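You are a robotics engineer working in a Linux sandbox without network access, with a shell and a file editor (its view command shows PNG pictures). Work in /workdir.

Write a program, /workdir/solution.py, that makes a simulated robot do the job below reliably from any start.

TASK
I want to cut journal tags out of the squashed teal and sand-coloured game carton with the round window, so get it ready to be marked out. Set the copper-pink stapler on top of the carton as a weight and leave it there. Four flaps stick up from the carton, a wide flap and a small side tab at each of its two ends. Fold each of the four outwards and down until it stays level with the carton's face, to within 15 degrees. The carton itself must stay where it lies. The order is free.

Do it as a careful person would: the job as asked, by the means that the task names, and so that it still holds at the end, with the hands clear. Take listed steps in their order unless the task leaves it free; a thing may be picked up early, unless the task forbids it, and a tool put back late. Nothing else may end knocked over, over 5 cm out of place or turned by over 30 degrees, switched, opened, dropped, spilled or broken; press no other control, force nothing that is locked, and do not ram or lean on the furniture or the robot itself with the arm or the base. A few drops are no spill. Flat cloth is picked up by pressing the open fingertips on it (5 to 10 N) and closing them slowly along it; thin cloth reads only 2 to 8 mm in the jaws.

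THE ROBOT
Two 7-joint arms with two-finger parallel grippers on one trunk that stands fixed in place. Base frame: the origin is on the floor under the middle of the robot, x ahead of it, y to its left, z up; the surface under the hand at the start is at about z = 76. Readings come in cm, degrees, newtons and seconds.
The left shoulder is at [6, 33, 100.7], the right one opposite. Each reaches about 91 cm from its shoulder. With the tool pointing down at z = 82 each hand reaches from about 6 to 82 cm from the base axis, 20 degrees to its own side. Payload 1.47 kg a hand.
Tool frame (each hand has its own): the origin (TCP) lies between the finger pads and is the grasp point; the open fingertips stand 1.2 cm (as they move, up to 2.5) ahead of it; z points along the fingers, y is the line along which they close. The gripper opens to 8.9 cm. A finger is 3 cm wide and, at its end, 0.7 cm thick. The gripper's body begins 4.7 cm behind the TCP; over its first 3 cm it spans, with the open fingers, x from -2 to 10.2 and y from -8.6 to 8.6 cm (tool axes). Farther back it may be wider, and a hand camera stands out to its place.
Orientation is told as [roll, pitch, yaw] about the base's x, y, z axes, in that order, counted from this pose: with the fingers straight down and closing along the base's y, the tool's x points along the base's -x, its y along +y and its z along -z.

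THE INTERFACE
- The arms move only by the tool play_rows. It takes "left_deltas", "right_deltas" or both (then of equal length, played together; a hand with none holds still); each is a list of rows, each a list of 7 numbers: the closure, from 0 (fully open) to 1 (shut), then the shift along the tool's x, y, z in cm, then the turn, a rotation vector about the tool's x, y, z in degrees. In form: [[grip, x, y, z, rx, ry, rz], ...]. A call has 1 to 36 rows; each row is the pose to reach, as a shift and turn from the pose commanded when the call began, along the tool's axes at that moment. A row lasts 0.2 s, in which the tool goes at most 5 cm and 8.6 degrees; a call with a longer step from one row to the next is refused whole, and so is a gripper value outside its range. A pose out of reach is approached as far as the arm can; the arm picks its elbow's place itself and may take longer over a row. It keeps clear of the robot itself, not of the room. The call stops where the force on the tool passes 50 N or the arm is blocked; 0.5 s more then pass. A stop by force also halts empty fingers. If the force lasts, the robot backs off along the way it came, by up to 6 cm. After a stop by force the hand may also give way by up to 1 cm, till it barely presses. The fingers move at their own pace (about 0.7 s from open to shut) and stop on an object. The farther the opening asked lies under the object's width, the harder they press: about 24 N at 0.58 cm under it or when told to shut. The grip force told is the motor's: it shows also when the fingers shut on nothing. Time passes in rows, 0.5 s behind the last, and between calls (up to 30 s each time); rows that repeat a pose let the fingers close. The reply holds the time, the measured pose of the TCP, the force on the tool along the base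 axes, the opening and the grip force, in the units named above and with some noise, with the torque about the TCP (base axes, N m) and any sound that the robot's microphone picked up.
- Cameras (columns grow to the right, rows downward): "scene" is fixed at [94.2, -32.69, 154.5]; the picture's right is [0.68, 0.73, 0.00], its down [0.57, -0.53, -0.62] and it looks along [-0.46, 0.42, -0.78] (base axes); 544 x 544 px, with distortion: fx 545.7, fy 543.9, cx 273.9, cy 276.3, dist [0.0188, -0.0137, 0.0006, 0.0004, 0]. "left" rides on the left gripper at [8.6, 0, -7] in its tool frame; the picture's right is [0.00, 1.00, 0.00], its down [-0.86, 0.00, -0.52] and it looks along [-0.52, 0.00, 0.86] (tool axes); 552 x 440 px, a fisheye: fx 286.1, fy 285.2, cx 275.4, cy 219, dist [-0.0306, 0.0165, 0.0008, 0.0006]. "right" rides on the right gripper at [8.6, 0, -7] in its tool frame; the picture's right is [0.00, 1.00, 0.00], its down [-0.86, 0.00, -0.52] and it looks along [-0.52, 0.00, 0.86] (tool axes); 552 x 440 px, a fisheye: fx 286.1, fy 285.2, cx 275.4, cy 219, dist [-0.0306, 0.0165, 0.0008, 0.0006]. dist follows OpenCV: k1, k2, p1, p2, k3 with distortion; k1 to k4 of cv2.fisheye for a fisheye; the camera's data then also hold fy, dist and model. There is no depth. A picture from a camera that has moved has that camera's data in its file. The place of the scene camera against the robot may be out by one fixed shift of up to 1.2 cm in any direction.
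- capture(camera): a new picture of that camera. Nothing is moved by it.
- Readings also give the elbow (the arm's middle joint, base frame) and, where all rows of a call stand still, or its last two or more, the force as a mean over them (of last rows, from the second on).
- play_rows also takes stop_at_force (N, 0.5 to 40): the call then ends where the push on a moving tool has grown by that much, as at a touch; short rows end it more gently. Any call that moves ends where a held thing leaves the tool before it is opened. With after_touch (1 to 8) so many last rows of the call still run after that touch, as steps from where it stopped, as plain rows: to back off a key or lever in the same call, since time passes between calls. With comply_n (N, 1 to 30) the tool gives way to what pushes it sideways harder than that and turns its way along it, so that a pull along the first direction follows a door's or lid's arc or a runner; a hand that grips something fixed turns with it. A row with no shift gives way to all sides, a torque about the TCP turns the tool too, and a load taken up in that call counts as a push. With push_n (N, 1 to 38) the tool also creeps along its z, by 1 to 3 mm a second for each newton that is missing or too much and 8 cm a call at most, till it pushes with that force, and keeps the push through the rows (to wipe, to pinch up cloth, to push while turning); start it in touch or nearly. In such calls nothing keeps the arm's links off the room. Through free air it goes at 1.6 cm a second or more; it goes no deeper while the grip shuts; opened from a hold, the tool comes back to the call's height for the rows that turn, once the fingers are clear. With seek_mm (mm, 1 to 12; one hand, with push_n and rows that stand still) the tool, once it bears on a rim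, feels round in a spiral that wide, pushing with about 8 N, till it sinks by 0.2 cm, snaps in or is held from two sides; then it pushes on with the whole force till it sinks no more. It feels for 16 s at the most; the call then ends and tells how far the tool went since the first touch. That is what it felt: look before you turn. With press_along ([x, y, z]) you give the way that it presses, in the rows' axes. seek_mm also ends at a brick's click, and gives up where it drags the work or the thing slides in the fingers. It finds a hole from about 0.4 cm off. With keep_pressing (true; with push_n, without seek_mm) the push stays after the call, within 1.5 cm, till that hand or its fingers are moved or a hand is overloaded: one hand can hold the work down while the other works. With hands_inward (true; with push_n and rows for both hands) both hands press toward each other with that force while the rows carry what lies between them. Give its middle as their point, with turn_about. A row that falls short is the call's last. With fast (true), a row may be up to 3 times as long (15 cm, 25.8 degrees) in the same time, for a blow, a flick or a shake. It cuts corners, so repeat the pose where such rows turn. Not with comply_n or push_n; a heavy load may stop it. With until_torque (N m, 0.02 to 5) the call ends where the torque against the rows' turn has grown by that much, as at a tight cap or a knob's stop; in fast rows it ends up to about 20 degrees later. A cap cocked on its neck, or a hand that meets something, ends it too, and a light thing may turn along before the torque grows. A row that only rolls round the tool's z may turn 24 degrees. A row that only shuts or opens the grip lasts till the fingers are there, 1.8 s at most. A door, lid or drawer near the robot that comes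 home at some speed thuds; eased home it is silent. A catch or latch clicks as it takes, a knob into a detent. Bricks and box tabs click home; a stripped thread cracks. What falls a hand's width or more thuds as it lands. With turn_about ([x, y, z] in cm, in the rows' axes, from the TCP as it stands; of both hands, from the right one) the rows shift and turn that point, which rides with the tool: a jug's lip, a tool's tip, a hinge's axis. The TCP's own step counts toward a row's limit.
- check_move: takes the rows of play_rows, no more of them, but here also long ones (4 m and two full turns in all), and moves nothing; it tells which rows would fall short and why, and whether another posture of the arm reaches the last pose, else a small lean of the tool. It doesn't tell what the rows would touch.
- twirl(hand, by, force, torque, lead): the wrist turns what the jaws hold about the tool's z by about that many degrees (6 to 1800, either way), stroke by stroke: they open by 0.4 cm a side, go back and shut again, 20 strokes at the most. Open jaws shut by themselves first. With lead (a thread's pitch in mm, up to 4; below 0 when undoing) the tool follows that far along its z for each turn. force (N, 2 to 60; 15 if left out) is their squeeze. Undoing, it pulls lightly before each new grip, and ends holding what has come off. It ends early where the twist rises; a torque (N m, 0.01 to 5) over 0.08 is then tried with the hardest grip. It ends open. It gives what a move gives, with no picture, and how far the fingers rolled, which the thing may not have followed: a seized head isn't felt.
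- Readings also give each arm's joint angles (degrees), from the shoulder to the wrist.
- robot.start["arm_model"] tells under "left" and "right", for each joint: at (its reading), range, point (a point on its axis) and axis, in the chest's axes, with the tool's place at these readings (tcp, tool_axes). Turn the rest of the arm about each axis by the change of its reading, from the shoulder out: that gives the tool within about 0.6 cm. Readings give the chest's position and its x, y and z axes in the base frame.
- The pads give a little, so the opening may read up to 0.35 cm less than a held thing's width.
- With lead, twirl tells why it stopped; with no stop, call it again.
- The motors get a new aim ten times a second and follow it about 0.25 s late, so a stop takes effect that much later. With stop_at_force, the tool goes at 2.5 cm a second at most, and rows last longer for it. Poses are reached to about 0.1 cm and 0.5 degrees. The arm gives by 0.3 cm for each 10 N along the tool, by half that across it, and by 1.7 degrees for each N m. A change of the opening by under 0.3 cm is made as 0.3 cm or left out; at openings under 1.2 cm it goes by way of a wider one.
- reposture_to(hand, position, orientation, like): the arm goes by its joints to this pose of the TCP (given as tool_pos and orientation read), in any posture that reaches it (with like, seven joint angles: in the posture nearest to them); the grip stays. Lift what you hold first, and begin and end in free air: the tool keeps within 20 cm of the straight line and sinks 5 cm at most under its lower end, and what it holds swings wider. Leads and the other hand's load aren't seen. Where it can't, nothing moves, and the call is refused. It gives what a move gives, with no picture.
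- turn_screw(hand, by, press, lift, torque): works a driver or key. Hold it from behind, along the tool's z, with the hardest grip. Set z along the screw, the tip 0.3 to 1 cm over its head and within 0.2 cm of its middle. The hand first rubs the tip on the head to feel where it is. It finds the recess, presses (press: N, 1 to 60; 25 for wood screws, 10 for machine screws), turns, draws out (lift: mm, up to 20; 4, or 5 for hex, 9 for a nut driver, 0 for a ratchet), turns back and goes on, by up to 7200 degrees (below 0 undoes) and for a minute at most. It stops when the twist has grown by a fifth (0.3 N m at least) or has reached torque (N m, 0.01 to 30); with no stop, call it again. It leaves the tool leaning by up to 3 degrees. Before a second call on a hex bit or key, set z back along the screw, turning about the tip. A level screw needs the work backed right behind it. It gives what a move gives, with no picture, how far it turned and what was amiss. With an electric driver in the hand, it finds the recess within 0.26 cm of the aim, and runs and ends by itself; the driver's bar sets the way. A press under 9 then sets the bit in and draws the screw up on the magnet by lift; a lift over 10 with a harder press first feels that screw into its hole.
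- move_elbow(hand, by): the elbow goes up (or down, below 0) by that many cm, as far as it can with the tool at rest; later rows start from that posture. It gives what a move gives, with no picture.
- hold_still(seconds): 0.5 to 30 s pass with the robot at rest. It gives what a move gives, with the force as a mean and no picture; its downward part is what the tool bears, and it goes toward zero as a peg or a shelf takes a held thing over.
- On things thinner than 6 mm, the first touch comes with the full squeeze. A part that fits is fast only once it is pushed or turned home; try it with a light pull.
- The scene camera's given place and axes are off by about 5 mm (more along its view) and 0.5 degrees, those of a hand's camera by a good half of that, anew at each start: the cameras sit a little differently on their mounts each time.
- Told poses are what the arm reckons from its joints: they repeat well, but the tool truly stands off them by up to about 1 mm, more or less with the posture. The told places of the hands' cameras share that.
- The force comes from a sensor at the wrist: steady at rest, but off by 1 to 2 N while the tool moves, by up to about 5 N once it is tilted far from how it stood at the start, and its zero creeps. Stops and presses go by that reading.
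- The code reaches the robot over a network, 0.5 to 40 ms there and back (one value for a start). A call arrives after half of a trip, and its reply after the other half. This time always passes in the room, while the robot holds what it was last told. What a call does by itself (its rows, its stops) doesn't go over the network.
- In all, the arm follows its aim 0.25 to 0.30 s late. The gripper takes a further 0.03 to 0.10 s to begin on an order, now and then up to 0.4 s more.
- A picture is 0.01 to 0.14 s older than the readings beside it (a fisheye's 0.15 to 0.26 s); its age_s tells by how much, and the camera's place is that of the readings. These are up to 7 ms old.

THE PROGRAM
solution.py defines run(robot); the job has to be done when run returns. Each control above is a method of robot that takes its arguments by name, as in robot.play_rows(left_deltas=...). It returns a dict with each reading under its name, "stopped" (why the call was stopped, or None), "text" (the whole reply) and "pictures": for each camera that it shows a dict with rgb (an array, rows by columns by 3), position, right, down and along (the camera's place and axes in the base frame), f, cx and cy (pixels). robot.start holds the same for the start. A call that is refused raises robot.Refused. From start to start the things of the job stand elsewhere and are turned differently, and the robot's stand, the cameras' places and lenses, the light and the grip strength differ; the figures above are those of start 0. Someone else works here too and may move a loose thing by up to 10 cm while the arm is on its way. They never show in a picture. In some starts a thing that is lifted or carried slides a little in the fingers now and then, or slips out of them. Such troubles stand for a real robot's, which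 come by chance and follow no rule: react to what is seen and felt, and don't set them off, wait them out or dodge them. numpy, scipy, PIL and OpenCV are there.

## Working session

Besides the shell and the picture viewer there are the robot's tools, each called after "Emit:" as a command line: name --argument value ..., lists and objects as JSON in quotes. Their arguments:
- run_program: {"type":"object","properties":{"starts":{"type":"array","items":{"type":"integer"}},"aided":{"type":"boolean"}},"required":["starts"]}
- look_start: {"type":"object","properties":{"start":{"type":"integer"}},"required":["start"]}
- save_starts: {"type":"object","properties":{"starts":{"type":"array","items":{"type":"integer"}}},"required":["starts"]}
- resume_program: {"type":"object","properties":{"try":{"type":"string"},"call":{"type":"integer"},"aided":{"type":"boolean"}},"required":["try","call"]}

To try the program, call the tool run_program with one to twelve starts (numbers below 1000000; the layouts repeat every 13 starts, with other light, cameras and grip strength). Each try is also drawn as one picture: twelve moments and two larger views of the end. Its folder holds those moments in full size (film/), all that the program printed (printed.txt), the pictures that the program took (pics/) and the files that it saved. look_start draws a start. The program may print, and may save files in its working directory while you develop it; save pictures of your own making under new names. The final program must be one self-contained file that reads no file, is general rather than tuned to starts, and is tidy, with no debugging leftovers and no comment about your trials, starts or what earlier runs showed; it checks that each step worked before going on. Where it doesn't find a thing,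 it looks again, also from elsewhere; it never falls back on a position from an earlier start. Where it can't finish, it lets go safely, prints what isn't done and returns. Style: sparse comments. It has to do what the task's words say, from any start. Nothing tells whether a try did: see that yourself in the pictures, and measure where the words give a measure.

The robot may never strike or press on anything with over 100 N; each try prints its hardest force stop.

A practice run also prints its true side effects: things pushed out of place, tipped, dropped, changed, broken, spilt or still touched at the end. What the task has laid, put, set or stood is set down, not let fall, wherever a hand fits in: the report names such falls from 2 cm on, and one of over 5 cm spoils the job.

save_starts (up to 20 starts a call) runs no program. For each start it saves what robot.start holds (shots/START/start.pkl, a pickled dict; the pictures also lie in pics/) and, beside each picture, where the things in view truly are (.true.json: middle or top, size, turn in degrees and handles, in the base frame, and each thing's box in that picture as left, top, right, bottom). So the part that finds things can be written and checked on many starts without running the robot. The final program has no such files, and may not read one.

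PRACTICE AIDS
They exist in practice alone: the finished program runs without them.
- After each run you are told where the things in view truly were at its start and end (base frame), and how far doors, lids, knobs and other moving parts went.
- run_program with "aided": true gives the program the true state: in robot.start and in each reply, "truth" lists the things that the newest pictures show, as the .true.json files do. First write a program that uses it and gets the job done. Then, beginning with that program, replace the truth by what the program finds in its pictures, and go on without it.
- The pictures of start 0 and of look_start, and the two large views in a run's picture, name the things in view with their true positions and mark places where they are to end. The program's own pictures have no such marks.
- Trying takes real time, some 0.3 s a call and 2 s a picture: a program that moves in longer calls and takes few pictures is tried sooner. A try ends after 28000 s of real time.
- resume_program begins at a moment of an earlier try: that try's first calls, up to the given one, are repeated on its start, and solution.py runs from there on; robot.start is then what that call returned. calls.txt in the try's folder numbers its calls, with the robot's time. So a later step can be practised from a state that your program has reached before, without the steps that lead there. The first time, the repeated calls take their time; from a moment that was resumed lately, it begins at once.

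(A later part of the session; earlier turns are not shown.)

Emit:
run_program --starts '[27,28,29,30,31,32,33,34,35,37,38,39]' --aided true

```text
start 27: the program ran to its end; ended at 157 s after 95 calls; force stops 0; side effects: none; picture: runs/012_start27/film.png
truly, at the start (base frame, cm): rose-gold stapler middle [47.0, -5.4, 77.4], turned 171.0 degrees; flattened game carton middle [72.4, -1.2, 77.0], turned -90.0 degrees; barcode flap of the game carton middle [60.4, 0.4, 80.7], turned to 70.0 degrees (shut -5.0, open 150.0); blue side tab of the game carton middle [62.7, -8.4, 78.6], turned to 70.0 degrees (shut -5.0, open 150.0); top flap of the game carton middle [83.1, 2.1, 81.4], turned to 70.0 degrees (shut -5.0, open 150.0); sand side tab of the game carton middle [83.6, -6.6, 78.6], turned to 70.0 degrees (shut -5.0, open 150.0); cap of the glue pen middle [68.5, -31.9, 87.1], turned -116.0 degrees; glue pen middle [68.6, -31.8, 81.8], turned -116.0 degrees; cream hang card with a checked header middle [62.7, -20.5, 76.2], turned -85.0 degrees; aged tan card middle [68.9, -31.5, 76.1], turned -135.0 degrees; plain white card middle [65.3, -19.3, 76.0], turned -97.0 degrees; brown kraft card middle [66.0, -38.9, 76.0], turned -56.0 degrees; strip of tape backing middle [71.2, -32.7, 76.2], its own corners [[70.3, -31.5, 76.3], [71.3, -34.2, 76.2], [72.1, -34.0, 76.2], [70.9, -31.2, 76.3]], 100% lying open; thin torn strip middle [74.2, -29.9, 76.0], its own corners [[72.9, -28.0, 76.0], [74.6, -32.3, 76.0], [74.9, -32.3, 76.0], [74.6, -29.7, 76.0]], 100% lying open; windmill postage stamp middle [70.3, -17.3, 76.3], turned -86.0 degrees; plum-headed sticker card sealed in its sleeve middle [72.4, -17.3, 76.1], turned -132.0 degrees
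truly, at the end (base frame, cm): rose-gold stapler middle [73.1, -0.8, 79.3], turned -177.0 degrees; flattened game carton middle [72.4, -1.2, 77.0], turned -90.0 degrees; barcode flap of the game carton middle [58.8, 0.3, 77.5], turned to 6.6 degrees (shut -5.0, open 150.0); blue side tab of the game carton middle [61.6, -8.1, 77.3], turned to 8.0 degrees (shut -5.0, open 150.0); top flap of the game carton middle [85.9, 2.1, 78.3], turned to 1.5 degrees (shut -5.0, open 150.0); sand side tab of the game carton middle [84.5, -6.0, 77.3], turned to 4.1 degrees (shut -5.0, open 150.0); cap of the glue pen middle [68.5, -31.9, 87.1], turned -116.0 degrees; glue pen middle [68.6, -31.8, 81.8], turned -116.0 degrees; brown kraft card middle [66.0, -38.9, 76.0], turned -56.0 degrees; strip of white gauze middle [54.5, -63.0, 76.1], its own corners [[52.3, -56.0, 76.1], [53.1, -70.5, 76.0], [56.7, -70.3, 76.0], [55.7, -55.6, 76.2]], 96% lying open; blank manila tag middle [61.0, 20.0, 76.0], turned -84.0 degrees; cream hang card with a checked header middle [62.7, -20.5, 76.2], turned -85.0 degrees; aged tan card middle [68.9, -31.5, 76.1], turned -135.0 degrees; plain white card middle [65.3, -19.3, 76.0], turned -97.0 degrees; strip of tape backing middle [71.2, -32.7, 76.2], its own corners [[70.3, -31.5, 76.3], [71.3, -34.2, 76.2], [72.1, -34.0, 76.2], [70.9, -31.2, 76.3]], 100% lying open
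truly, parts that move: barcode flap of the game carton turns from -5 (shut) to 150 (open) degrees: 70 at the start, 6.6 to 70 on the way, 6.6 at the end; blue side tab of the game carton turns from -5 (shut) to 150 (open) degrees: 70 at the start, 8 to 70 on the way, 8 at the end; top flap of the game carton turns from -5 (shut) to 150 (open) degrees: 70 at the start, 1.5 to 70 on the way, 1.5 at the end; sand side tab of the game carton turns from -5 (shut) to 150 (open) degrees: 70 at the start, 4.1 to 70 on the way, 4.1 at the end; stapler arm turns from 0 (shut) to 7 (open) degrees: -0 at the start, -0 to -0 on the way, -0 at the end; staple magazine turns from 0 (shut) to 4 (open) degrees: -0 at the start, -0 to -0 on the way, -0 at the end

start 28: the program ran to its end; ended at 154 s after 91 calls; force stops 0; side effects: none; picture: runs/012_start28/film.png
truly, at the start (base frame, cm): rose-gold stapler middle [25.6, 10.8, 77.4], turned 61.0 degrees; flattened game carton middle [67.4, -6.2, 77.0], turned -90.0 degrees; barcode flap of the game carton middle [55.4, -4.6, 80.7], turned to 70.0 degrees (shut -5.0, open 150.0); blue side tab of the game carton middle [57.7, -13.4, 78.6], turned to 70.0 degrees (shut -5.0, open 150.0); top flap of the game carton middle [78.1, -2.9, 81.4], turned to 70.0 degrees (shut -5.0, open 150.0); sand side tab of the game carton middle [78.6, -11.6, 78.6], turned to 70.0 degrees (shut -5.0, open 150.0); stapler arm middle [26.0, 11.5, 80.7], turned to -0.0 degrees (shut 0.0, open 7.0); blank manila tag middle [56.0, 15.0, 76.0], turned -84.0 degrees; long white offcut middle [57.4, 3.6, 76.0], turned -89.0 degrees; staple magazine middle [25.6, 10.9, 78.6], turned to -0.0 degrees (shut 0.0, open 4.0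); cap of the glue pen middle [63.5, -36.9, 87.1], turned -116.0 degrees; cream hang card with a checked header middle [57.7, -25.5, 76.2], turned -85.0 degrees; plain white card middle [60.3, -24.3, 76.0], turned -97.0 degrees; glue pen middle [63.6, -36.8, 81.8], turned -116.0 degrees; blank ivory tag middle [70.0, 16.0, 76.0], turned -98.0 degrees; windmill postage stamp middle [65.3, -22.3, 76.3], turned -86.0 degrees
truly, at the end (base frame, cm): rose-gold stapler middle [68.3, -5.6, 79.3], turned 4.0 degrees; flattened game carton middle [67.6, -6.2, 77.0], turned -90.0 degrees; barcode flap of the game carton middle [53.9, -4.8, 77.6], turned to 7.5 degrees (shut -5.0, open 150.0); blue side tab of the game carton middle [56.8, -13.2, 77.4], turned to 9.1 degrees (shut -5.0, open 150.0); top flap of the game carton middle [81.0, -2.9, 78.3], turned to 1.3 degrees (shut -5.0, open 150.0); sand side tab of the game carton middle [79.7, -11.0, 77.2], turned to -0.1 degrees (shut -5.0, open 150.0); cap of the glue pen middle [63.5, -36.9, 87.1], turned -116.0 degrees; glue pen middle [63.6, -36.8, 81.8], turned -116.0 degrees; brown kraft card middle [61.0, -43.9, 76.0], turned -56.0 degrees; cream hang card with a checked header middle [57.7, -25.5, 76.2], turned -85.0 degrees; aged tan card middle [63.9, -36.5, 76.1], turned -135.0 degrees; plain white card middle [60.3, -24.3, 76.0], turned -97.0 degrees; strip of tape backing middle [66.2, -37.7, 76.2], its own corners [[65.3, -36.5, 76.3], [66.3, -39.2, 76.2], [67.1, -39.0, 76.2], [65.9, -36.2, 76.3]], 100% lying open; blank manila tag middle [56.0, 15.0, 76.0], turned -84.0 degrees; strip of white gauze middle [49.5, -68.0, 76.1], its own corners [[47.3, -61.0, 76.1], [48.1, -75.5, 76.0], [51.7, -75.3, 76.0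], [50.7, -60.6, 76.2]], 96% lying open; thin torn strip middle [69.2, -34.9, 76.0], its own corners [[67.9, -33.0, 76.0], [69.6, -37.3, 76.0], [69.9, -37.3, 76.0], [69.6, -34.7, 76.0]], 100% lying open
truly, parts that move: barcode flap of the game carton turns from -5 (shut) to 150 (open) degrees: 70 at the start, 7.5 to 70 on the way, 7.5 at the end; blue side tab of the game carton turns from -5 (shut) to 150 (open) degrees: 70 at the start, 9.1 to 70 on the way, 9.1 at the end; top flap of the game carton turns from -5 (shut) to 150 (open) degrees: 70 at the start, 1.3 to 70 on the way, 1.3 at the end; sand side tab of the game carton turns from -5 (shut) to 150 (open) degrees: 70 at the start, -0.1 to 70 on the way, -0.1 at the end; stapler arm turns from 0 (shut) to 7 (open) degrees: -0 at the start, -0 to -0 on the way, -0 at the end; staple magazine turns from 0 (shut) to 4 (open) degrees: -0 at the start, -0 to -0 on the way, -0 at the end

start 29: the program ran to its end; ended at 151 s after 90 calls; force stops 0; side effects: none; picture: runs/012_start29/film.png
truly, at the start (base frame, cm): rose-gold stapler middle [35.7, 11.5, 77.4], turned 155.0 degrees; flattened game carton middle [67.4, -1.2, 77.0], turned -90.0 degrees; barcode flap of the game carton middle [55.4, 0.4, 80.7], turned to 70.0 degrees (shut -5.0, open 150.0); blue side tab of the game carton middle [57.7, -8.4, 78.6], turned to 70.0 degrees (shut -5.0, open 150.0); top flap of the game carton middle [78.1, 2.1, 81.4], turned to 70.0 degrees (shut -5.0, open 150.0); sand side tab of the game carton middle [78.6, -6.6, 78.6], turned to 70.0 degrees (shut -5.0, open 150.0); stapler arm middle [34.9, 11.9, 80.7], turned to -0.0 degrees (shut 0.0, open 7.0); staple magazine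 middle [35.6, 11.6, 78.6], turned to -0.0 degrees (shut 0.0, open 4.0); blank manila tag middle [56.0, 20.0, 76.0], turned -84.0 degrees; cap of the glue pen middle [63.5, -31.9, 87.1], turned -116.0 degrees; long white offcut middle [57.4, 8.6, 76.0], turned -89.0 degrees; cream hang card with a checked header middle [57.7, -20.5, 76.2], turned -85.0 degrees; plain white card middle [60.3, -19.3, 76.0], turned -97.0 degrees; glue pen middle [63.6, -31.8, 81.8], turned -116.0 degrees; windmill postage stamp middle [65.3, -17.3, 76.3], turned -86.0 degrees; plum-headed sticker card sealed in its sleeve middle [67.4, -17.3, 76.1], turned -132.0 degrees
truly, at the end (base frame, cm): rose-gold stapler middle [68.0, -0.9, 79.3], turned -175.0 degrees; flattened game carton middle [67.4, -1.2, 77.0], turned -90.0 degrees; barcode flap of the game carton middle [53.8, 0.2, 77.6], turned to 7.1 degrees (shut -5.0, open 150.0); blue side tab of the game carton middle [56.6, -8.2, 77.3], turned to 6.4 degrees (shut -5.0, open 150.0); top flap of the game carton middle [80.8, 2.3, 78.2], turned to 0.5 degrees (shut -5.0, open 150.0); sand side tab of the game carton middle [79.6, -5.9, 77.3], turned to 5.8 degrees (shut -5.0, open 150.0); cap of the glue pen middle [63.5, -31.9, 87.1], turned -116.0 degrees; glue pen middle [63.6, -31.8, 81.8], turned -116.0 degrees; brown kraft card middle [61.0, -38.9, 76.0], turned -56.0 degrees; strip of white gauze middle [49.5, -63.0, 76.1], its own corners [[47.3, -56.0, 76.1], [48.1, -70.5, 76.0], [51.7, -70.3, 76.0], [50.7, -55.6, 76.2]], 96% lying open; blank manila tag middle [56.0, 20.0, 76.0], turned -84.0 degrees; cream hang card with a checked header middle [57.7, -20.5, 76.2], turned -85.0 degrees; aged tan card middle [63.9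, -31.5, 76.1], turned -135.0 degrees; strip of tape backing middle [66.2, -32.7, 76.2], its own corners [[65.3, -31.5, 76.3], [66.3, -34.2, 76.2], [67.1, -34.0, 76.2], [65.9, -31.2, 76.3]], 100% lying open; plain white card middle [60.3, -19.3, 76.0], turned -97.0 degrees; pale yellow card middle [67.2, -47.8, 76.0], turned -96.0 degrees
truly, parts that move: barcode flap of the game carton turns from -5 (shut) to 150 (open) degrees: 70 at the start, 7.1 to 70 on the way, 7.1 at the end; blue side tab of the game carton turns from -5 (shut) to 150 (open) degrees: 70 at the start, 6.4 to 70 on the way, 6.4 at the end; top flap of the game carton turns from -5 (shut) to 150 (open) degrees: 70 at the start, 0.5 to 70 on the way, 0.5 at the end; sand side tab of the game carton turns from -5 (shut) to 150 (open) degrees: 70 at the start, 5.8 to 70 on the way, 5.8 at the end; stapler arm turns from 0 (shut) to 7 (open) degrees: -0 at the start, -0 to -0 on the way, -0 at the end; staple magazine turns from 0 (shut) to 4 (open) degrees: -0 at the start, -0 to -0 on the way, -0 at the end

start 30: the program ran to its end; ended at 250 s after 168 calls; force stops 0; side effects: none; picture: runs/012_start30/film.png
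truly, at the start (base frame, cm): rose-gold stapler middle [40.2, 21.8, 77.4], turned -65.0 degrees; flattened game carton middle [67.4, 3.8, 77.0], turned -90.0 degrees; barcode flap of the game carton middle [55.4, 5.4, 80.7], turned to 70.0 degrees (shut -5.0, open 150.0); blue side tab of the game carton middle [57.7, -3.4, 78.6], turned to 70.0 degrees (shut -5.0, open 150.0); top flap of the game carton middle [78.1, 7.1, 81.4], turned to 70.0 degrees (shut -5.0, open 150.0); sand side tab of the game carton middle [78.6, -1.6, 78.6], turned to 70.0 degrees (shut -5.0, open 150.0); stapler arm middle [40.6, 21.1, 80.7], turned to -0.0 degrees (shut 0.0, open 7.0); staple magazine middle [40.3, 21.8, 78.6], turned to -0.0 degrees (shut 0.0, open 4.0); cap of the glue pen middle [63.5, -26.9, 87.1], turned -116.0 degrees; cream hang card with a checked header middle [57.7, -15.5, 76.2], turned -85.0 degrees; blank manila tag middle [56.0, 25.0, 76.0], turned -84.0 degrees; plain white card middle [60.3, -14.3, 76.0], turned -97.0 degrees; glue pen middle [63.6, -26.8, 81.8], turned -116.0 degrees; long white offcut middle [57.4, 13.6, 76.0], turned -89.0 degrees; windmill postage stamp middle [65.3, -12.3, 76.3], turned -86.0 degrees; aged tan card middle [63.9, -26.5, 76.1], turned -135.0 degrees
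truly, at the end (base frame, cm): rose-gold stapler middle [36.4, 29.9, 77.4], turned -65.0 degrees; flattened game carton middle [67.4, 3.8, 77.0], turned -90.0 degrees; barcode flap of the game carton middle [53.8, 5.1, 77.6], turned to 8.1 degrees (shut -5.0, open 150.0); blue side tab of the game carton middle [56.7, -3.2, 77.2], turned to 3.5 degrees (shut -5.0, open 150.0); top flap of the game carton middle [80.8, 7.3, 78.3], turned to 1.1 degrees (shut -5.0, open 150.0); sand side tab of the game carton middle [79.6, -0.8, 77.2], turned to -2.2 degrees (shut -5.0, open 150.0); stapler arm middle [36.8, 29.2, 80.7], turned to -0.0 degrees (shut 0.0, open 7.0); staple magazine middle [36.5, 29.8, 78.6], turned to -0.0 degrees (shut 0.0, open 4.0); cap of the glue pen middle [63.5, -26.9, 87.1], turned -116.0 degrees; strip of white gauze middle [49.5, -58.0, 76.1], its own corners [[47.3, -51.0, 76.1], [48.1, -65.5, 76.0], [51.7, -65.3, 76.0], [50.7, -50.6, 76.2]], 96% lying open; blank manila tag middle [56.0, 25.0, 76.0], turned -84.0 degrees; glue pen middle [63.6, -26.8, 81.8], turned -116.0 degrees; brown kraft card middle [61.0, -33.9, 76.0], turned -56.0 degrees; aged tan card middle [63.9, -26.5, 76.1], turned -135.0 degrees; pale yellow card middle [67.2, -42.8, 76.0], turned -96.0 degrees; cream hang card with a checked header middle [57.7, -15.5, 76.2], turned -85.0 degrees
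truly, parts that move: barcode flap of the game carton turns from -5 (shut) to 150 (open) degrees: 70 at the start, 8.1 to 70 on the way, 8.1 at the end; blue side tab of the game carton turns from -5 (shut) to 150 (open) degrees: 70 at the start, 3.5 to 70 on the way, 3.5 at the end; top flap of the game carton turns from -5 (shut) to 150 (open) degrees: 70 at the start, 1.1 to 70 on the way, 1.1 at the end; sand side tab of the game carton turns from -5 (shut) to 150 (open) degrees: 70 at the start, -2.2 to 70 on the way, -2.2 at the end; stapler arm turns from 0 (shut) to 7 (open) degrees: -0 at the start, -0 to -0 on the way, -0 at the end; staple magazine turns from 0 (shut) to 4 (open) degrees: -0 at the start, -0 to -0 on the way, -0 at the end
Setback: the stapler isn't between the fingers
Setback: the stapler is out of reach
Setback: the stapler is out of reach
Setback: the stapler is out of reach
Setback: the stapler is out of reach
Setback: the stapler is out of reach
Setback: the stapler is out of reach
Setback: the stapler is out of reach
Not done: the stapler isn't on the carton

start 31: the program ran to its end; ended at 171 s after 104 calls; force stops 0; side effects: none; picture: runs/012_start31/film.png
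truly, at the start (base frame, cm): rose-gold stapler middle [38.1, 0.4, 77.4], turned 26.0 degrees; flattened game carton middle [67.4, -1.2, 77.0], turned -90.0 degrees; barcode flap of the game carton middle [55.4, 0.4, 80.7], turned to 70.0 degrees (shut -5.0, open 150.0); blue side tab of the game carton middle [57.7, -8.4, 78.6], turned to 70.0 degrees (shut -5.0, open 150.0); top flap of the game carton middle [78.1, 2.1, 81.4], turned to 70.0 degrees (shut -5.0, open 150.0); sand side tab of the game carton middle [78.6, -6.6, 78.6], turned to 70.0 degrees (shut -5.0, open 150.0); stapler arm middle [38.8, 0.7, 80.7], turned to -0.0 degrees (shut 0.0, open 7.0); staple magazine middle [38.1, 0.4, 78.6], turned to -0.0 degrees (shut 0.0, open 4.0); cap of the glue pen middle [63.5, -31.9, 87.1], turned -116.0 degrees; cream hang card with a checked header middle [57.7, -20.5, 76.2], turned -85.0 degrees; plain white card middle [60.3, -19.3, 76.0], turned -97.0 degrees; glue pen middle [63.6, -31.8, 81.8], turned -116.0 degrees; windmill postage stamp middle [65.3, -17.3, 76.3], turned -86.0 degrees; blank manila tag middle [56.0, 20.0, 76.0], turned -84.0 degrees; long white offcut middle [57.4, 8.6, 76.0], turned -89.0 degrees; plum-headed sticker card sealed in its sleeve middle [67.4, -17.3, 76.1], turned -132.0 degrees
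truly, at the end (base frame, cm): rose-gold stapler middle [68.0, -1.1, 79.3], turned 4.0 degrees; flattened game carton middle [67.4, -1.3, 77.0], turned -91.0 degrees; barcode flap of the game carton middle [53.8, 0.3, 77.5], turned to 6.4 degrees (shut -5.0, open 150.0); blue side tab of the game carton middle [56.5, -8.1, 77.2], turned to 4.0 degrees (shut -5.0, open 150.0); top flap of the game carton middle [80.9, 2.0, 78.4], turned to 2.7 degrees (shut -5.0, open 150.0); sand side tab of the game carton middle [79.5, -6.2, 77.4], turned to 9.1 degrees (shut -5.0, open 150.0); cap of the glue pen middle [63.5, -31.9, 87.1], turned -116.0 degrees; glue pen middle [63.6, -31.8, 81.8], turned -116.0 degrees; brown kraft card middle [61.0, -38.9, 76.0], turned -56.0 degrees; blank manila tag middle [56.0, 20.0, 76.0], turned -84.0 degrees; strip of white gauze middle [49.5, -63.0, 76.1], its own corners [[47.3, -56.0, 76.1], [48.1, -70.5, 76.0], [51.7, -70.3, 76.0], [50.7, -55.6, 76.2]], 96% lying open; cream hang card with a checked header middle [57.7, -20.5, 76.2], turned -85.0 degrees; aged tan card middle [63.9, -31.5, 76.1], turned -135.0 degrees; strip of tape backing middle [66.2, -32.7, 76.2], its own corners [[65.3, -31.5, 76.3], [66.3, -34.2, 76.2], [67.1, -34.0, 76.2], [65.9, -31.2, 76.3]], 100% lying open; plain white card middle [60.3, -19.3, 76.0], turned -97.0 degrees; pale yellow card middle [67.2, -47.8, 76.0], turned -96.0 degrees
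truly, parts that move: barcode flap of the game carton turns from -5 (shut) to 150 (open) degrees: 70 at the start, 6.4 to 70 on the way, 6.4 at the end; blue side tab of the game carton turns from -5 (shut) to 150 (open) degrees: 70 at the start, 4 to 70 on the way, 4 at the end; top flap of the game carton turns from -5 (shut) to 150 (open) degrees: 70 at the start, 2.7 to 70 on the way, 2.7 at the end; sand side tab of the game carton turns from -5 (shut) to 150 (open) degrees: 70 at the start, 9.1 to 70 on the way, 9.1 at the end; stapler arm turns from 0 (shut) to 7 (open) degrees: -0 at the start, -0 to -0 on the way, -0 at the end; staple magazine turns from 0 (shut) to 4 (open) degrees: -0 at the start, -0 to -0 on the way, -0 at the end

start 32: the program ran to its end; ended at 156 s after 94 calls; force stops 0; side effects: none; picture: runs/012_start32/film.png
truly, at the start (base frame, cm): rose-gold stapler middle [35.6, -7.7, 77.4], turned 79.0 degrees; flattened game carton middle [67.4, -1.2, 77.0], turned -90.0 degrees; barcode flap of the game carton middle [55.4, 0.4, 80.7], turned to 70.0 degrees (shut -5.0, open 150.0); blue side tab of the game carton middle [57.7, -8.4, 78.6], turned to 70.0 degrees (shut -5.0, open 150.0); top flap of the game carton middle [78.1, 2.1, 81.4], turned to 70.0 degrees (shut -5.0, open 150.0); sand side tab of the game carton middle [78.6, -6.6, 78.6], turned to 70.0 degrees (shut -5.0, open 150.0); stapler arm middle [35.7, -6.9, 80.7], turned to -0.0 degrees (shut 0.0, open 7.0); staple magazine middle [35.6, -7.7, 78.6], turned to -0.0 degrees (shut 0.0, open 4.0); cap of the glue pen middle [63.5, -31.9, 87.1], turned -116.0 degrees; cream hang card with a checked header middle [57.7, -20.5, 76.2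], turned -85.0 degrees; glue pen middle [63.6, -31.8, 81.8], turned -116.0 degrees; plain white card middle [60.3, -19.3, 76.0], turned -97.0 degrees; long white offcut middle [57.4, 8.6, 76.0], turned -89.0 degrees; aged tan card middle [63.9, -31.5, 76.1], turned -135.0 degrees; blank manila tag middle [56.0, 20.0, 76.0], turned -84.0 degrees; windmill postage stamp middle [65.3, -17.3, 76.3], turned -86.0 degrees
truly, at the end (base frame, cm): rose-gold stapler middle [68.1, -0.7, 79.3], turned 4.0 degrees; flattened game carton middle [67.5, -1.2, 77.0], turned -90.0 degrees; barcode flap of the game carton middle [53.8, 0.2, 77.5], turned to 6.5 degrees (shut -5.0, open 150.0); blue side tab of the game carton middle [56.7, -8.2, 77.3], turned to 5.0 degrees (shut -5.0, open 150.0); top flap of the game carton middle [80.9, 2.2, 78.2], turned to 0.8 degrees (shut -5.0, open 150.0); sand side tab of the game carton middle [79.6, -6.0, 77.3], turned to 4.9 degrees (shut -5.0, open 150.0); cap of the glue pen middle [63.5, -31.9, 87.1], turned -116.0 degrees; glue pen middle [63.6, -31.8, 81.8], turned -116.0 degrees; brown kraft card middle [61.0, -38.9, 76.0], turned -56.0 degrees; strip of white gauze middle [49.5, -63.0, 76.1], its own corners [[47.3, -56.0, 76.1], [48.1, -70.5, 76.0], [51.7, -70.3, 76.0], [50.7, -55.6, 76.2]], 96% lying open; blank manila tag middle [56.0, 20.0, 76.0], turned -84.0 degrees; cream hang card with a checked header middle [57.7, -20.5, 76.2], turned -85.0 degrees; aged tan card middle [63.9, -31.5, 76.1], turned -135.0 degrees; strip of tape backing middle [66.2, -32.7, 76.2], its own corners [[65.3, -31.5, 76.3], [66.3, -34.2, 76.2], [67.1, -34.0, 76.2], [65.9, -31.2, 76.3]], 100% lying open; plain white card middle [60.3, -19.3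, 76.0], turned -97.0 degrees; pale yellow card middle [67.2, -47.8, 76.0], turned -96.0 degrees
truly, parts that move: barcode flap of the game carton turns from -5 (shut) to 150 (open) degrees: 70 at the start, 6.5 to 70 on the way, 6.5 at the end; blue side tab of the game carton turns from -5 (shut) to 150 (open) degrees: 70 at the start, 5 to 70 on the way, 5 at the end; top flap of the game carton turns from -5 (shut) to 150 (open) degrees: 70 at the start, 0.8 to 70 on the way, 0.8 at the end; sand side tab of the game carton turns from -5 (shut) to 150 (open) degrees: 70 at the start, 4.9 to 70 on the way, 4.9 at the end; stapler arm turns from 0 (shut) to 7 (open) degrees: -0 at the start, -0 to -0 on the way, -0 at the end; staple magazine turns from 0 (shut) to 4 (open) degrees: -0 at the start, -0 to -0 on the way, -0 at the end

start 33: the program ran to its end; ended at 204 s after 124 calls; force stops 0; side effects: none; picture: runs/012_start33/film.png
truly, at the start (base frame, cm): rose-gold stapler middle [39.5, 13.0, 77.4], turned 133.0 degrees; flattened game carton middle [67.4, -1.2, 77.0], turned -90.0 degrees; barcode flap of the game carton middle [55.4, 0.4, 80.7], turned to 70.0 degrees (shut -5.0, open 150.0); blue side tab of the game carton middle [57.7, -8.4, 78.6], turned to 70.0 degrees (shut -5.0, open 150.0); top flap of the game carton middle [78.1, 2.1, 81.4], turned to 70.0 degrees (shut -5.0, open 150.0); sand side tab of the game carton middle [78.6, -6.6, 78.6], turned to 70.0 degrees (shut -5.0, open 150.0); stapler arm middle [39.0, 13.6, 80.7], turned to -0.0 degrees (shut 0.0, open 7.0); staple magazine middle [39.5, 13.1, 78.6], turned to -0.0 degrees (shut 0.0, open 4.0); blank manila tag middle [56.0, 20.0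, 76.0], turned -84.0 degrees; long white offcut middle [57.4, 8.6, 76.0], turned -89.0 degrees; blank ivory tag middle [70.0, 21.0, 76.0], turned -98.0 degrees; cap of the glue pen middle [63.5, -31.9, 87.1], turned -116.0 degrees; cream hang card with a checked header middle [57.7, -20.5, 76.2], turned -85.0 degrees; blank sage tag middle [71.0, 29.0, 76.0], turned -86.0 degrees; plain white card middle [60.3, -19.3, 76.0], turned -97.0 degrees; glue pen middle [63.6, -31.8, 81.8], turned -116.0 degrees
truly, at the end (base frame, cm): rose-gold stapler middle [68.0, -0.9, 79.3], turned -175.0 degrees; flattened game carton middle [67.4, -1.2, 77.0], turned -90.0 degrees; barcode flap of the game carton middle [53.8, 0.3, 77.5], turned to 6.6 degrees (shut -5.0, open 150.0); blue side tab of the game carton middle [56.6, -8.1, 77.4], turned to 8.5 degrees (shut -5.0, open 150.0); top flap of the game carton middle [80.8, 2.2, 78.3], turned to 1.5 degrees (shut -5.0, open 150.0); sand side tab of the game carton middle [79.5, -6.0, 77.3], turned to 3.5 degrees (shut -5.0, open 150.0); cap of the glue pen middle [63.5, -31.9, 87.1], turned -116.0 degrees; glue pen middle [63.6, -31.8, 81.8], turned -116.0 degrees; brown kraft card middle [61.0, -38.9, 76.0], turned -56.0 degrees; strip of white gauze middle [49.5, -63.0, 76.1], its own corners [[47.3, -56.0, 76.1], [48.1, -70.5, 76.0], [51.7, -70.3, 76.0], [50.7, -55.6, 76.2]], 96% lying open; blank manila tag middle [56.0, 20.0, 76.0], turned -84.0 degrees; cream hang card with a checked header middle [57.7, -20.5, 76.2], turned -85.0 degrees; aged tan card middle [63.9, -31.5, 76.1], turned -135.0 degrees; strip of tape backing middle [66.2, -32.7, 76.2], its own corners [[65.3, -31.5, 76.3], [66.3, -34.2, 76.2], [67.1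, -34.0, 76.2], [65.9, -31.2, 76.3]], 100% lying open; plain white card middle [60.3, -19.3, 76.0], turned -97.0 degrees; pale yellow card middle [67.2, -47.8, 76.0], turned -96.0 degrees
truly, parts that move: barcode flap of the game carton turns from -5 (shut) to 150 (open) degrees: 70 at the start, 6.6 to 70 on the way, 6.6 at the end; blue side tab of the game carton turns from -5 (shut) to 150 (open) degrees: 70 at the start, 8.5 to 70 on the way, 8.5 at the end; top flap of the game carton turns from -5 (shut) to 150 (open) degrees: 70 at the start, 1.5 to 70 on the way, 1.5 at the end; sand side tab of the game carton turns from -5 (shut) to 150 (open) degrees: 70 at the start, 3.5 to 70 on the way, 3.5 at the end; stapler arm turns from 0 (shut) to 7 (open) degrees: -0 at the start, -0 to -0 on the way, -0 at the end; staple magazine turns from 0 (shut) to 4 (open) degrees: -0 at the start, -0 to -0 on the way, -0 at the end
Setback: the stapler slid down in the fingers

start 34: the program ran to its end; ended at 149 s after 90 calls; force stops 0; side effects: none; picture: runs/012_start34/film.png
truly, at the start (base frame, cm): rose-gold stapler middle [40.7, 7.7, 77.4], turned 29.0 degrees; flattened game carton middle [72.4, -1.2, 77.0], turned -90.0 degrees; barcode flap of the game carton middle [60.4, 0.4, 80.7], turned to 70.0 degrees (shut -5.0, open 150.0); blue side tab of the game carton middle [62.7, -8.4, 78.6], turned to 70.0 degrees (shut -5.0, open 150.0); top flap of the game carton middle [83.1, 2.1, 81.4], turned to 70.0 degrees (shut -5.0, open 150.0); sand side tab of the game carton middle [83.6, -6.6, 78.6], turned to 70.0 degrees (shut -5.0, open 150.0); cap of the glue pen middle [68.5, -31.9, 87.1], turned -116.0 degrees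; stapler arm middle [41.4, 8.1, 80.7], turned to -0.0 degrees (shut 0.0, open 7.0); staple magazine middle [40.8, 7.7, 78.6], turned to -0.0 degrees (shut 0.0, open 4.0); glue pen middle [68.6, -31.8, 81.8], turned -116.0 degrees; cream hang card with a checked header middle [62.7, -20.5, 76.2], turned -85.0 degrees; plain white card middle [65.3, -19.3, 76.0], turned -97.0 degrees; aged tan card middle [68.9, -31.5, 76.1], turned -135.0 degrees; brown kraft card middle [66.0, -38.9, 76.0], turned -56.0 degrees; strip of tape backing middle [71.2, -32.7, 76.2], its own corners [[70.3, -31.5, 76.3], [71.3, -34.2, 76.2], [72.1, -34.0, 76.2], [70.9, -31.2, 76.3]], 100% lying open; blank manila tag middle [61.0, 20.0, 76.0], turned -84.0 degrees
truly, at the end (base frame, cm): rose-gold stapler middle [73.1, -0.5, 79.3], turned 3.0 degrees; flattened game carton middle [72.4, -1.2, 77.0], turned -90.0 degrees; barcode flap of the game carton middle [58.7, 0.3, 77.5], turned to 6.5 degrees (shut -5.0, open 150.0); blue side tab of the game carton middle [61.5, -8.1, 77.3], turned to 6.3 degrees (shut -5.0, open 150.0); top flap of the game carton middle [85.8, 2.1, 78.3], turned to 1.9 degrees (shut -5.0, open 150.0); sand side tab of the game carton middle [84.5, -6.0, 77.2], turned to 1.2 degrees (shut -5.0, open 150.0); cap of the glue pen middle [68.5, -31.9, 87.1], turned -116.0 degrees; glue pen middle [68.6, -31.8, 81.8], turned -116.0 degrees; brown kraft card middle [66.0, -38.9, 76.0], turned -56.0 degrees; strip of white gauze middle [54.5, -63.0, 76.1], its own corners [[52.3, -56.0, 76.1], [53.1, -70.5, 76.0], [56.7, -70.3, 76.0], [55.7, -55.6, 76.2]], 96% lying open; blank manila tag middle [61.0, 20.0, 76.0], turned -84.0 degrees; cream hang card with a checked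 header middle [62.7, -20.5, 76.2], turned -85.0 degrees; aged tan card middle [68.9, -31.5, 76.1], turned -135.0 degrees; plain white card middle [65.3, -19.3, 76.0], turned -97.0 degrees; strip of tape backing middle [71.2, -32.7, 76.2], its own corners [[70.3, -31.5, 76.3], [71.3, -34.2, 76.2], [72.1, -34.0, 76.2], [70.9, -31.2, 76.3]], 100% lying open
truly, parts that move: barcode flap of the game carton turns from -5 (shut) to 150 (open) degrees: 70 at the start, 6.5 to 70 on the way, 6.5 at the end; blue side tab of the game carton turns from -5 (shut) to 150 (open) degrees: 70 at the start, 6.3 to 70 on the way, 6.3 at the end; top flap of the game carton turns from -5 (shut) to 150 (open) degrees: 70 at the start, 1.9 to 70 on the way, 1.9 at the end; sand side tab of the game carton turns from -5 (shut) to 150 (open) degrees: 70 at the start, 1.2 to 70 on the way, 1.2 at the end; stapler arm turns from 0 (shut) to 7 (open) degrees: -0 at the start, -0 to -0 on the way, -0 at the end; staple magazine turns from 0 (shut) to 4 (open) degrees: -0 at the start, -0 to -0 on the way, -0 at the end

start 35: the program ran to its end; ended at 184 s after 107 calls; force stops 0; side effects: none; picture: runs/012_start35/film.png
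truly, at the start (base frame, cm): rose-gold stapler middle [30.5, -2.0, 77.4], turned 79.0 degrees; flattened game carton middle [67.4, -1.2, 77.0], turned -90.0 degrees; barcode flap of the game carton middle [55.4, 0.4, 80.7], turned to 70.0 degrees (shut -5.0, open 150.0); blue side tab of the game carton middle [57.7, -8.4, 78.6], turned to 70.0 degrees (shut -5.0, open 150.0); top flap of the game carton middle [78.1, 2.1, 81.4], turned to 70.0 degrees (shut -5.0, open 150.0); sand side tab of the game carton middle [78.6, -6.6, 78.6], turned to 70.0 degrees (shut -5.0, open 150.0); blank manila tag middle [56.0, 20.0, 76.0], turned -84.0 degrees; cap of the glue pen middle [63.5, -31.9, 87.1], turned -116.0 degrees; stapler arm middle [30.6, -1.2, 80.7], turned to -0.0 degrees (shut 0.0, open 7.0); long white offcut middle [57.4, 8.6, 76.0], turned -89.0 degrees; cream hang card with a checked header middle [57.7, -20.5, 76.2], turned -85.0 degrees; staple magazine middle [30.5, -2.0, 78.6], turned to -0.0 degrees (shut 0.0, open 4.0); plain white card middle [60.3, -19.3, 76.0], turned -97.0 degrees; glue pen middle [63.6, -31.8, 81.8], turned -116.0 degrees; windmill postage stamp middle [65.3, -17.3, 76.3], turned -86.0 degrees; blank ivory tag middle [70.0, 21.0, 76.0], turned -98.0 degrees
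truly, at the end (base frame, cm): rose-gold stapler middle [68.4, -0.7, 79.3], turned 4.0 degrees; flattened game carton middle [67.5, -1.2, 77.0], turned -91.0 degrees; barcode flap of the game carton middle [53.8, 0.3, 77.6], turned to 7.2 degrees (shut -5.0, open 150.0); blue side tab of the game carton middle [56.6, -8.1, 77.3], turned to 7.4 degrees (shut -5.0, open 150.0); top flap of the game carton middle [80.9, 2.0, 78.3], turned to 1.9 degrees (shut -5.0, open 150.0); sand side tab of the game carton middle [79.6, -6.1, 77.1], turned to -1.9 degrees (shut -5.0, open 150.0); cap of the glue pen middle [63.5, -31.9, 87.1], turned -116.0 degrees; glue pen middle [63.6, -31.8, 81.8], turned -116.0 degrees; brown kraft card middle [61.0, -38.9, 76.0], turned -56.0 degrees; strip of white gauze middle [49.5, -63.0, 76.1], its own corners [[47.3, -56.0, 76.1], [48.1, -70.5, 76.0], [51.7, -70.3, 76.0], [50.7, -55.6, 76.2]], 96% lying open; blank manila tag middle [56.0, 20.0, 76.0], turned -84.0 degrees; cream hang card with a checked header middle [57.7, -20.5, 76.2], turned -85.0 degrees; aged tan card middle [63.9, -31.5, 76.1], turned -135.0 degrees; strip of tape backing middle [66.2, -32.7, 76.2], its own corners [[65.3, -31.5, 76.3], [66.3, -34.2, 76.2], [67.1, -34.0, 76.2], [65.9, -31.2, 76.3]], 100% lying open; plain white card middle [60.3, -19.3, 76.0], turned -97.0 degrees; pale yellow card middle [67.2, -47.8, 76.0], turned -96.0 degrees
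truly, parts that move: barcode flap of the game carton turns from -5 (shut) to 150 (open) degrees: 70 at the start, 7.2 to 70 on the way, 7.2 at the end; blue side tab of the game carton turns from -5 (shut) to 150 (open) degrees: 70 at the start, 7.4 to 70 on the way, 7.4 at the end; top flap of the game carton turns from -5 (shut) to 150 (open) degrees: 70 at the start, 1.9 to 70 on the way, 1.9 at the end; sand side tab of the game carton turns from -5 (shut) to 150 (open) degrees: 70 at the start, -1.9 to 70 on the way, -1.9 at the end; stapler arm turns from 0 (shut) to 7 (open) degrees: -0 at the start, -0 to -0 on the way, -0 at the end; staple magazine turns from 0 (shut) to 4 (open) degrees: -0 at the start, -0 to -0 on the way, -0 at the end

start 37: the program ran to its end; ended at 185 s after 109 calls; force stops 0; side effects: none; picture: runs/012_start37/film.png
truly, at the start (base frame, cm): rose-gold stapler middle [40.1, -9.9, 77.4], turned 158.0 degrees; flattened game carton middle [72.4, -1.2, 77.0], turned -90.0 degrees; barcode flap of the game carton middle [60.4, 0.4, 80.7], turned to 70.0 degrees (shut -5.0, open 150.0); blue side tab of the game carton middle [62.7, -8.4, 78.6], turned to 70.0 degrees (shut -5.0, open 150.0); top flap of the game carton middle [83.1, 2.1, 81.4], turned to 70.0 degrees (shut -5.0, open 150.0); sand side tab of the game carton middle [83.6, -6.6, 78.6], turned to 70.0 degrees (shut -5.0, open 150.0); stapler arm middle [39.3, -9.7, 80.7], turned to -0.0 degrees (shut 0.0, open 7.0); staple magazine middle [40.0, -9.9, 78.6], turned to -0.0 degrees (shut 0.0, open 4.0); blank manila tag middle [61.0, 20.0, 76.0], turned -84.0 degrees; long white offcut middle [62.4, 8.6, 76.0], turned -89.0 degrees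; cap of the glue pen middle [68.5, -31.9, 87.1], turned -116.0 degrees; cream hang card with a checked header middle [62.7, -20.5, 76.2], turned -85.0 degrees; plain white card middle [65.3, -19.3, 76.0], turned -97.0 degrees; glue pen middle [68.6, -31.8, 81.8], turned -116.0 degrees; windmill postage stamp middle [70.3, -17.3, 76.3], turned -86.0 degrees; blank ivory tag middle [75.0, 21.0, 76.0], turned -98.0 degrees
truly, at the end (base frame, cm): rose-gold stapler middle [73.1, -1.0, 79.3], turned -177.0 degrees; flattened game carton middle [72.3, -1.3, 77.0], turned -91.0 degrees; barcode flap of the game carton middle [58.7, 0.4, 77.6], turned to 7.4 degrees (shut -5.0, open 150.0); blue side tab of the game carton middle [61.4, -8.1, 77.3], turned to 7.6 degrees (shut -5.0, open 150.0); top flap of the game carton middle [85.8, 1.8, 78.2], turned to 0.6 degrees (shut -5.0, open 150.0); sand side tab of the game carton middle [84.4, -6.3, 77.3], turned to 3.5 degrees (shut -5.0, open 150.0); cap of the glue pen middle [68.5, -31.9, 87.1], turned -116.0 degrees; glue pen middle [68.6, -31.8, 81.8], turned -116.0 degrees; brown kraft card middle [66.0, -38.9, 76.0], turned -56.0 degrees; strip of white gauze middle [54.5, -63.0, 76.1], its own corners [[52.3, -56.0, 76.1], [53.1, -70.5, 76.0], [56.7, -70.3, 76.0], [55.7, -55.6, 76.2]], 96% lying open; blank manila tag middle [61.0, 20.0, 76.0], turned -84.0 degrees; cream hang card with a checked header middle [62.7, -20.5, 76.2], turned -85.0 degrees; aged tan card middle [68.9, -31.5, 76.1], turned -135.0 degrees; plain white card middle [65.3, -19.3, 76.0], turned -97.0 degrees; strip of tape backing middle [71.2, -32.7, 76.2], its own corners [[70.3, -31.5, 76.3], [71.3, -34.2, 76.2], [72.1, -34.0, 76.2],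 [70.9, -31.2, 76.3]], 100% lying open
truly, parts that move: barcode flap of the game carton turns from -5 (shut) to 150 (open) degrees: 70 at the start, 7.4 to 70 on the way, 7.4 at the end; blue side tab of the game carton turns from -5 (shut) to 150 (open) degrees: 70 at the start, 7.6 to 70 on the way, 7.6 at the end; top flap of the game carton turns from -5 (shut) to 150 (open) degrees: 70 at the start, 0.6 to 70 on the way, 0.6 at the end; sand side tab of the game carton turns from -5 (shut) to 150 (open) degrees: 70 at the start, 3.5 to 70 on the way, 3.5 at the end; stapler arm turns from 0 (shut) to 7 (open) degrees: -0 at the start, -0 to -0 on the way, -0 at the end; staple magazine turns from 0 (shut) to 4 (open) degrees: -0 at the start, -0 to -0 on the way, -0 at the end

start 38: the program ran to its end; ended at 190 s after 118 calls; force stops 0; side effects: none; picture: runs/012_start38/film.png
truly, at the start (base frame, cm): rose-gold stapler middle [24.9, -6.7, 77.4], turned -114.0 degrees; flattened game carton middle [67.4, -1.2, 77.0], turned -90.0 degrees; barcode flap of the game carton middle [55.4, 0.4, 80.7], turned to 70.0 degrees (shut -5.0, open 150.0); blue side tab of the game carton middle [57.7, -8.4, 78.6], turned to 70.0 degrees (shut -5.0, open 150.0); top flap of the game carton middle [78.1, 2.1, 81.4], turned to 70.0 degrees (shut -5.0, open 150.0); sand side tab of the game carton middle [78.6, -6.6, 78.6], turned to 70.0 degrees (shut -5.0, open 150.0); cap of the glue pen middle [63.5, -31.9, 87.1], turned -116.0 degrees; stapler arm middle [24.6, -7.4, 80.7], turned to -0.0 degrees (shut 0.0, open 7.0); cream hang card with a checked header middle [57.7, -20.5, 76.2], turned -85.0 degrees; staple magazine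 middle [24.9, -6.7, 78.6], turned to -0.0 degrees (shut 0.0, open 4.0); glue pen middle [63.6, -31.8, 81.8], turned -116.0 degrees; blank manila tag middle [56.0, 20.0, 76.0], turned -84.0 degrees; plain white card middle [60.3, -19.3, 76.0], turned -97.0 degrees; long white offcut middle [57.4, 8.6, 76.0], turned -89.0 degrees; windmill postage stamp middle [65.3, -17.3, 76.3], turned -86.0 degrees; aged tan card middle [63.9, -31.5, 76.1], turned -135.0 degrees
truly, at the end (base frame, cm): rose-gold stapler middle [68.1, -0.6, 79.3], turned -176.0 degrees; flattened game carton middle [67.5, -1.2, 77.0], turned -90.0 degrees; barcode flap of the game carton middle [53.8, 0.3, 77.5], turned to 6.3 degrees (shut -5.0, open 150.0); blue side tab of the game carton middle [56.6, -8.1, 77.3], turned to 5.7 degrees (shut -5.0, open 150.0); top flap of the game carton middle [80.9, 2.2, 78.3], turned to 1.1 degrees (shut -5.0, open 150.0); sand side tab of the game carton middle [79.6, -6.0, 77.3], turned to 3.4 degrees (shut -5.0, open 150.0); cap of the glue pen middle [63.5, -31.9, 87.1], turned -116.0 degrees; glue pen middle [63.6, -31.8, 81.8], turned -116.0 degrees; brown kraft card middle [61.0, -38.9, 76.0], turned -56.0 degrees; strip of white gauze middle [49.5, -63.0, 76.1], its own corners [[47.3, -56.0, 76.1], [48.1, -70.5, 76.0], [51.7, -70.3, 76.0], [50.7, -55.6, 76.2]], 96% lying open; blank manila tag middle [56.0, 20.0, 76.0], turned -84.0 degrees; cream hang card with a checked header middle [57.7, -20.5, 76.2], turned -85.0 degrees; aged tan card middle [63.9, -31.5, 76.1], turned -135.0 degrees; strip of tape backing middle [66.2, -32.7, 76.2], its own corners [[65.3, -31.5, 76.3], [66.3, -34.2, 76.2], [67.1, -34.0, 76.2], [65.9, -31.2, 76.3]], 100%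 lying open; plain white card middle [60.3, -19.3, 76.0], turned -97.0 degrees; pale yellow card middle [67.2, -47.8, 76.0], turned -96.0 degrees
truly, parts that move: barcode flap of the game carton turns from -5 (shut) to 150 (open) degrees: 70 at the start, 6.3 to 70 on the way, 6.3 at the end; blue side tab of the game carton turns from -5 (shut) to 150 (open) degrees: 70 at the start, 5.7 to 70 on the way, 5.7 at the end; top flap of the game carton turns from -5 (shut) to 150 (open) degrees: 70 at the start, 1.1 to 70 on the way, 1.1 at the end; sand side tab of the game carton turns from -5 (shut) to 150 (open) degrees: 70 at the start, 3.4 to 70 on the way, 3.4 at the end; stapler arm turns from 0 (shut) to 7 (open) degrees: -0 at the start, -0 to -0 on the way, -0 at the end; staple magazine turns from 0 (shut) to 4 (open) degrees: -0 at the start, -0 to -0 on the way, -0 at the end
Setback: the stapler slid down in the fingers

start 39: the program ran to its end; ended at 200 s after 128 calls; force stops 0; side effects: none; picture: runs/012_start39/film.png
truly, at the start (base frame, cm): rose-gold stapler middle [47.4, 19.2, 77.4], turned 179.0 degrees; flattened game carton middle [72.4, -1.2, 77.0], turned -90.0 degrees; barcode flap of the game carton middle [60.4, 0.4, 80.7], turned to 70.0 degrees (shut -5.0, open 150.0); blue side tab of the game carton middle [62.7, -8.4, 78.6], turned to 70.0 degrees (shut -5.0, open 150.0); top flap of the game carton middle [83.1, 2.1, 81.4], turned to 70.0 degrees (shut -5.0, open 150.0); sand side tab of the game carton middle [83.6, -6.6, 78.6], turned to 70.0 degrees (shut -5.0, open 150.0); stapler arm middle [46.6, 19.2, 80.7], turned to -0.0 degrees (shut 0.0, open 7.0); blank manila tag middle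 [61.0, 20.0, 76.0], turned -84.0 degrees; staple magazine middle [47.4, 19.2, 78.6], turned to -0.0 degrees (shut 0.0, open 4.0); long white offcut middle [62.4, 8.6, 76.0], turned -89.0 degrees; blank ivory tag middle [75.0, 21.0, 76.0], turned -98.0 degrees; blank sage tag middle [76.0, 29.0, 76.0], turned -86.0 degrees; cap of the glue pen middle [68.5, -31.9, 87.1], turned -116.0 degrees; cream hang card with a checked header middle [62.7, -20.5, 76.2], turned -85.0 degrees; plain white card middle [65.3, -19.3, 76.0], turned -97.0 degrees; glue pen middle [68.6, -31.8, 81.8], turned -116.0 degrees
truly, at the end (base frame, cm): rose-gold stapler middle [73.2, -0.5, 79.3], turned -175.0 degrees; flattened game carton middle [72.5, -1.2, 77.0], turned -90.0 degrees; barcode flap of the game carton middle [58.8, 0.2, 77.6], turned to 6.9 degrees (shut -5.0, open 150.0); blue side tab of the game carton middle [61.7, -8.1, 77.2], turned to 3.0 degrees (shut -5.0, open 150.0); top flap of the game carton middle [85.9, 2.3, 78.2], turned to 0.1 degrees (shut -5.0, open 150.0); sand side tab of the game carton middle [84.6, -5.9, 77.3], turned to 3.0 degrees (shut -5.0, open 150.0); cap of the glue pen middle [68.5, -31.9, 87.1], turned -116.0 degrees; glue pen middle [68.6, -31.8, 81.8], turned -116.0 degrees; brown kraft card middle [66.0, -38.9, 76.0], turned -56.0 degrees; strip of white gauze middle [54.5, -63.0, 76.1], its own corners [[52.3, -56.0, 76.1], [53.1, -70.5, 76.0], [56.7, -70.3, 76.0], [55.7, -55.6, 76.2]], 96% lying open; blank manila tag middle [61.0, 20.0, 76.0], turned -84.0 degrees; cream hang card with a checked header middle [62.7, -20.5, 76.2], turned -85.0 degrees; aged tan card middle [68.9, -31.5, 76.1], turned -135.0 degrees; plain white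 card middle [65.3, -19.3, 76.0], turned -97.0 degrees; strip of tape backing middle [71.2, -32.7, 76.2], its own corners [[70.3, -31.5, 76.3], [71.3, -34.2, 76.2], [72.1, -34.0, 76.2], [70.9, -31.2, 76.3]], 100% lying open
truly, parts that move: barcode flap of the game carton turns from -5 (shut) to 150 (open) degrees: 70 at the start, 6.9 to 70 on the way, 6.9 at the end; blue side tab of the game carton turns from -5 (shut) to 150 (open) degrees: 70 at the start, 3 to 70 on the way, 3 at the end; top flap of the game carton turns from -5 (shut) to 150 (open) degrees: 70 at the start, 0.1 to 70 on the way, 0.1 at the end; sand side tab of the game carton turns from -5 (shut) to 150 (open) degrees: 70 at the start, 3 to 70 on the way, 3 at the end; stapler arm turns from 0 (shut) to 7 (open) degrees: -0 at the start, -0 to -0 on the way, -0 at the end; staple magazine turns from 0 (shut) to 4 (open) degrees: -0 at the start, -0 to -0 on the way, -0 at the end
Setback: the stapler isn't between the fingers
```

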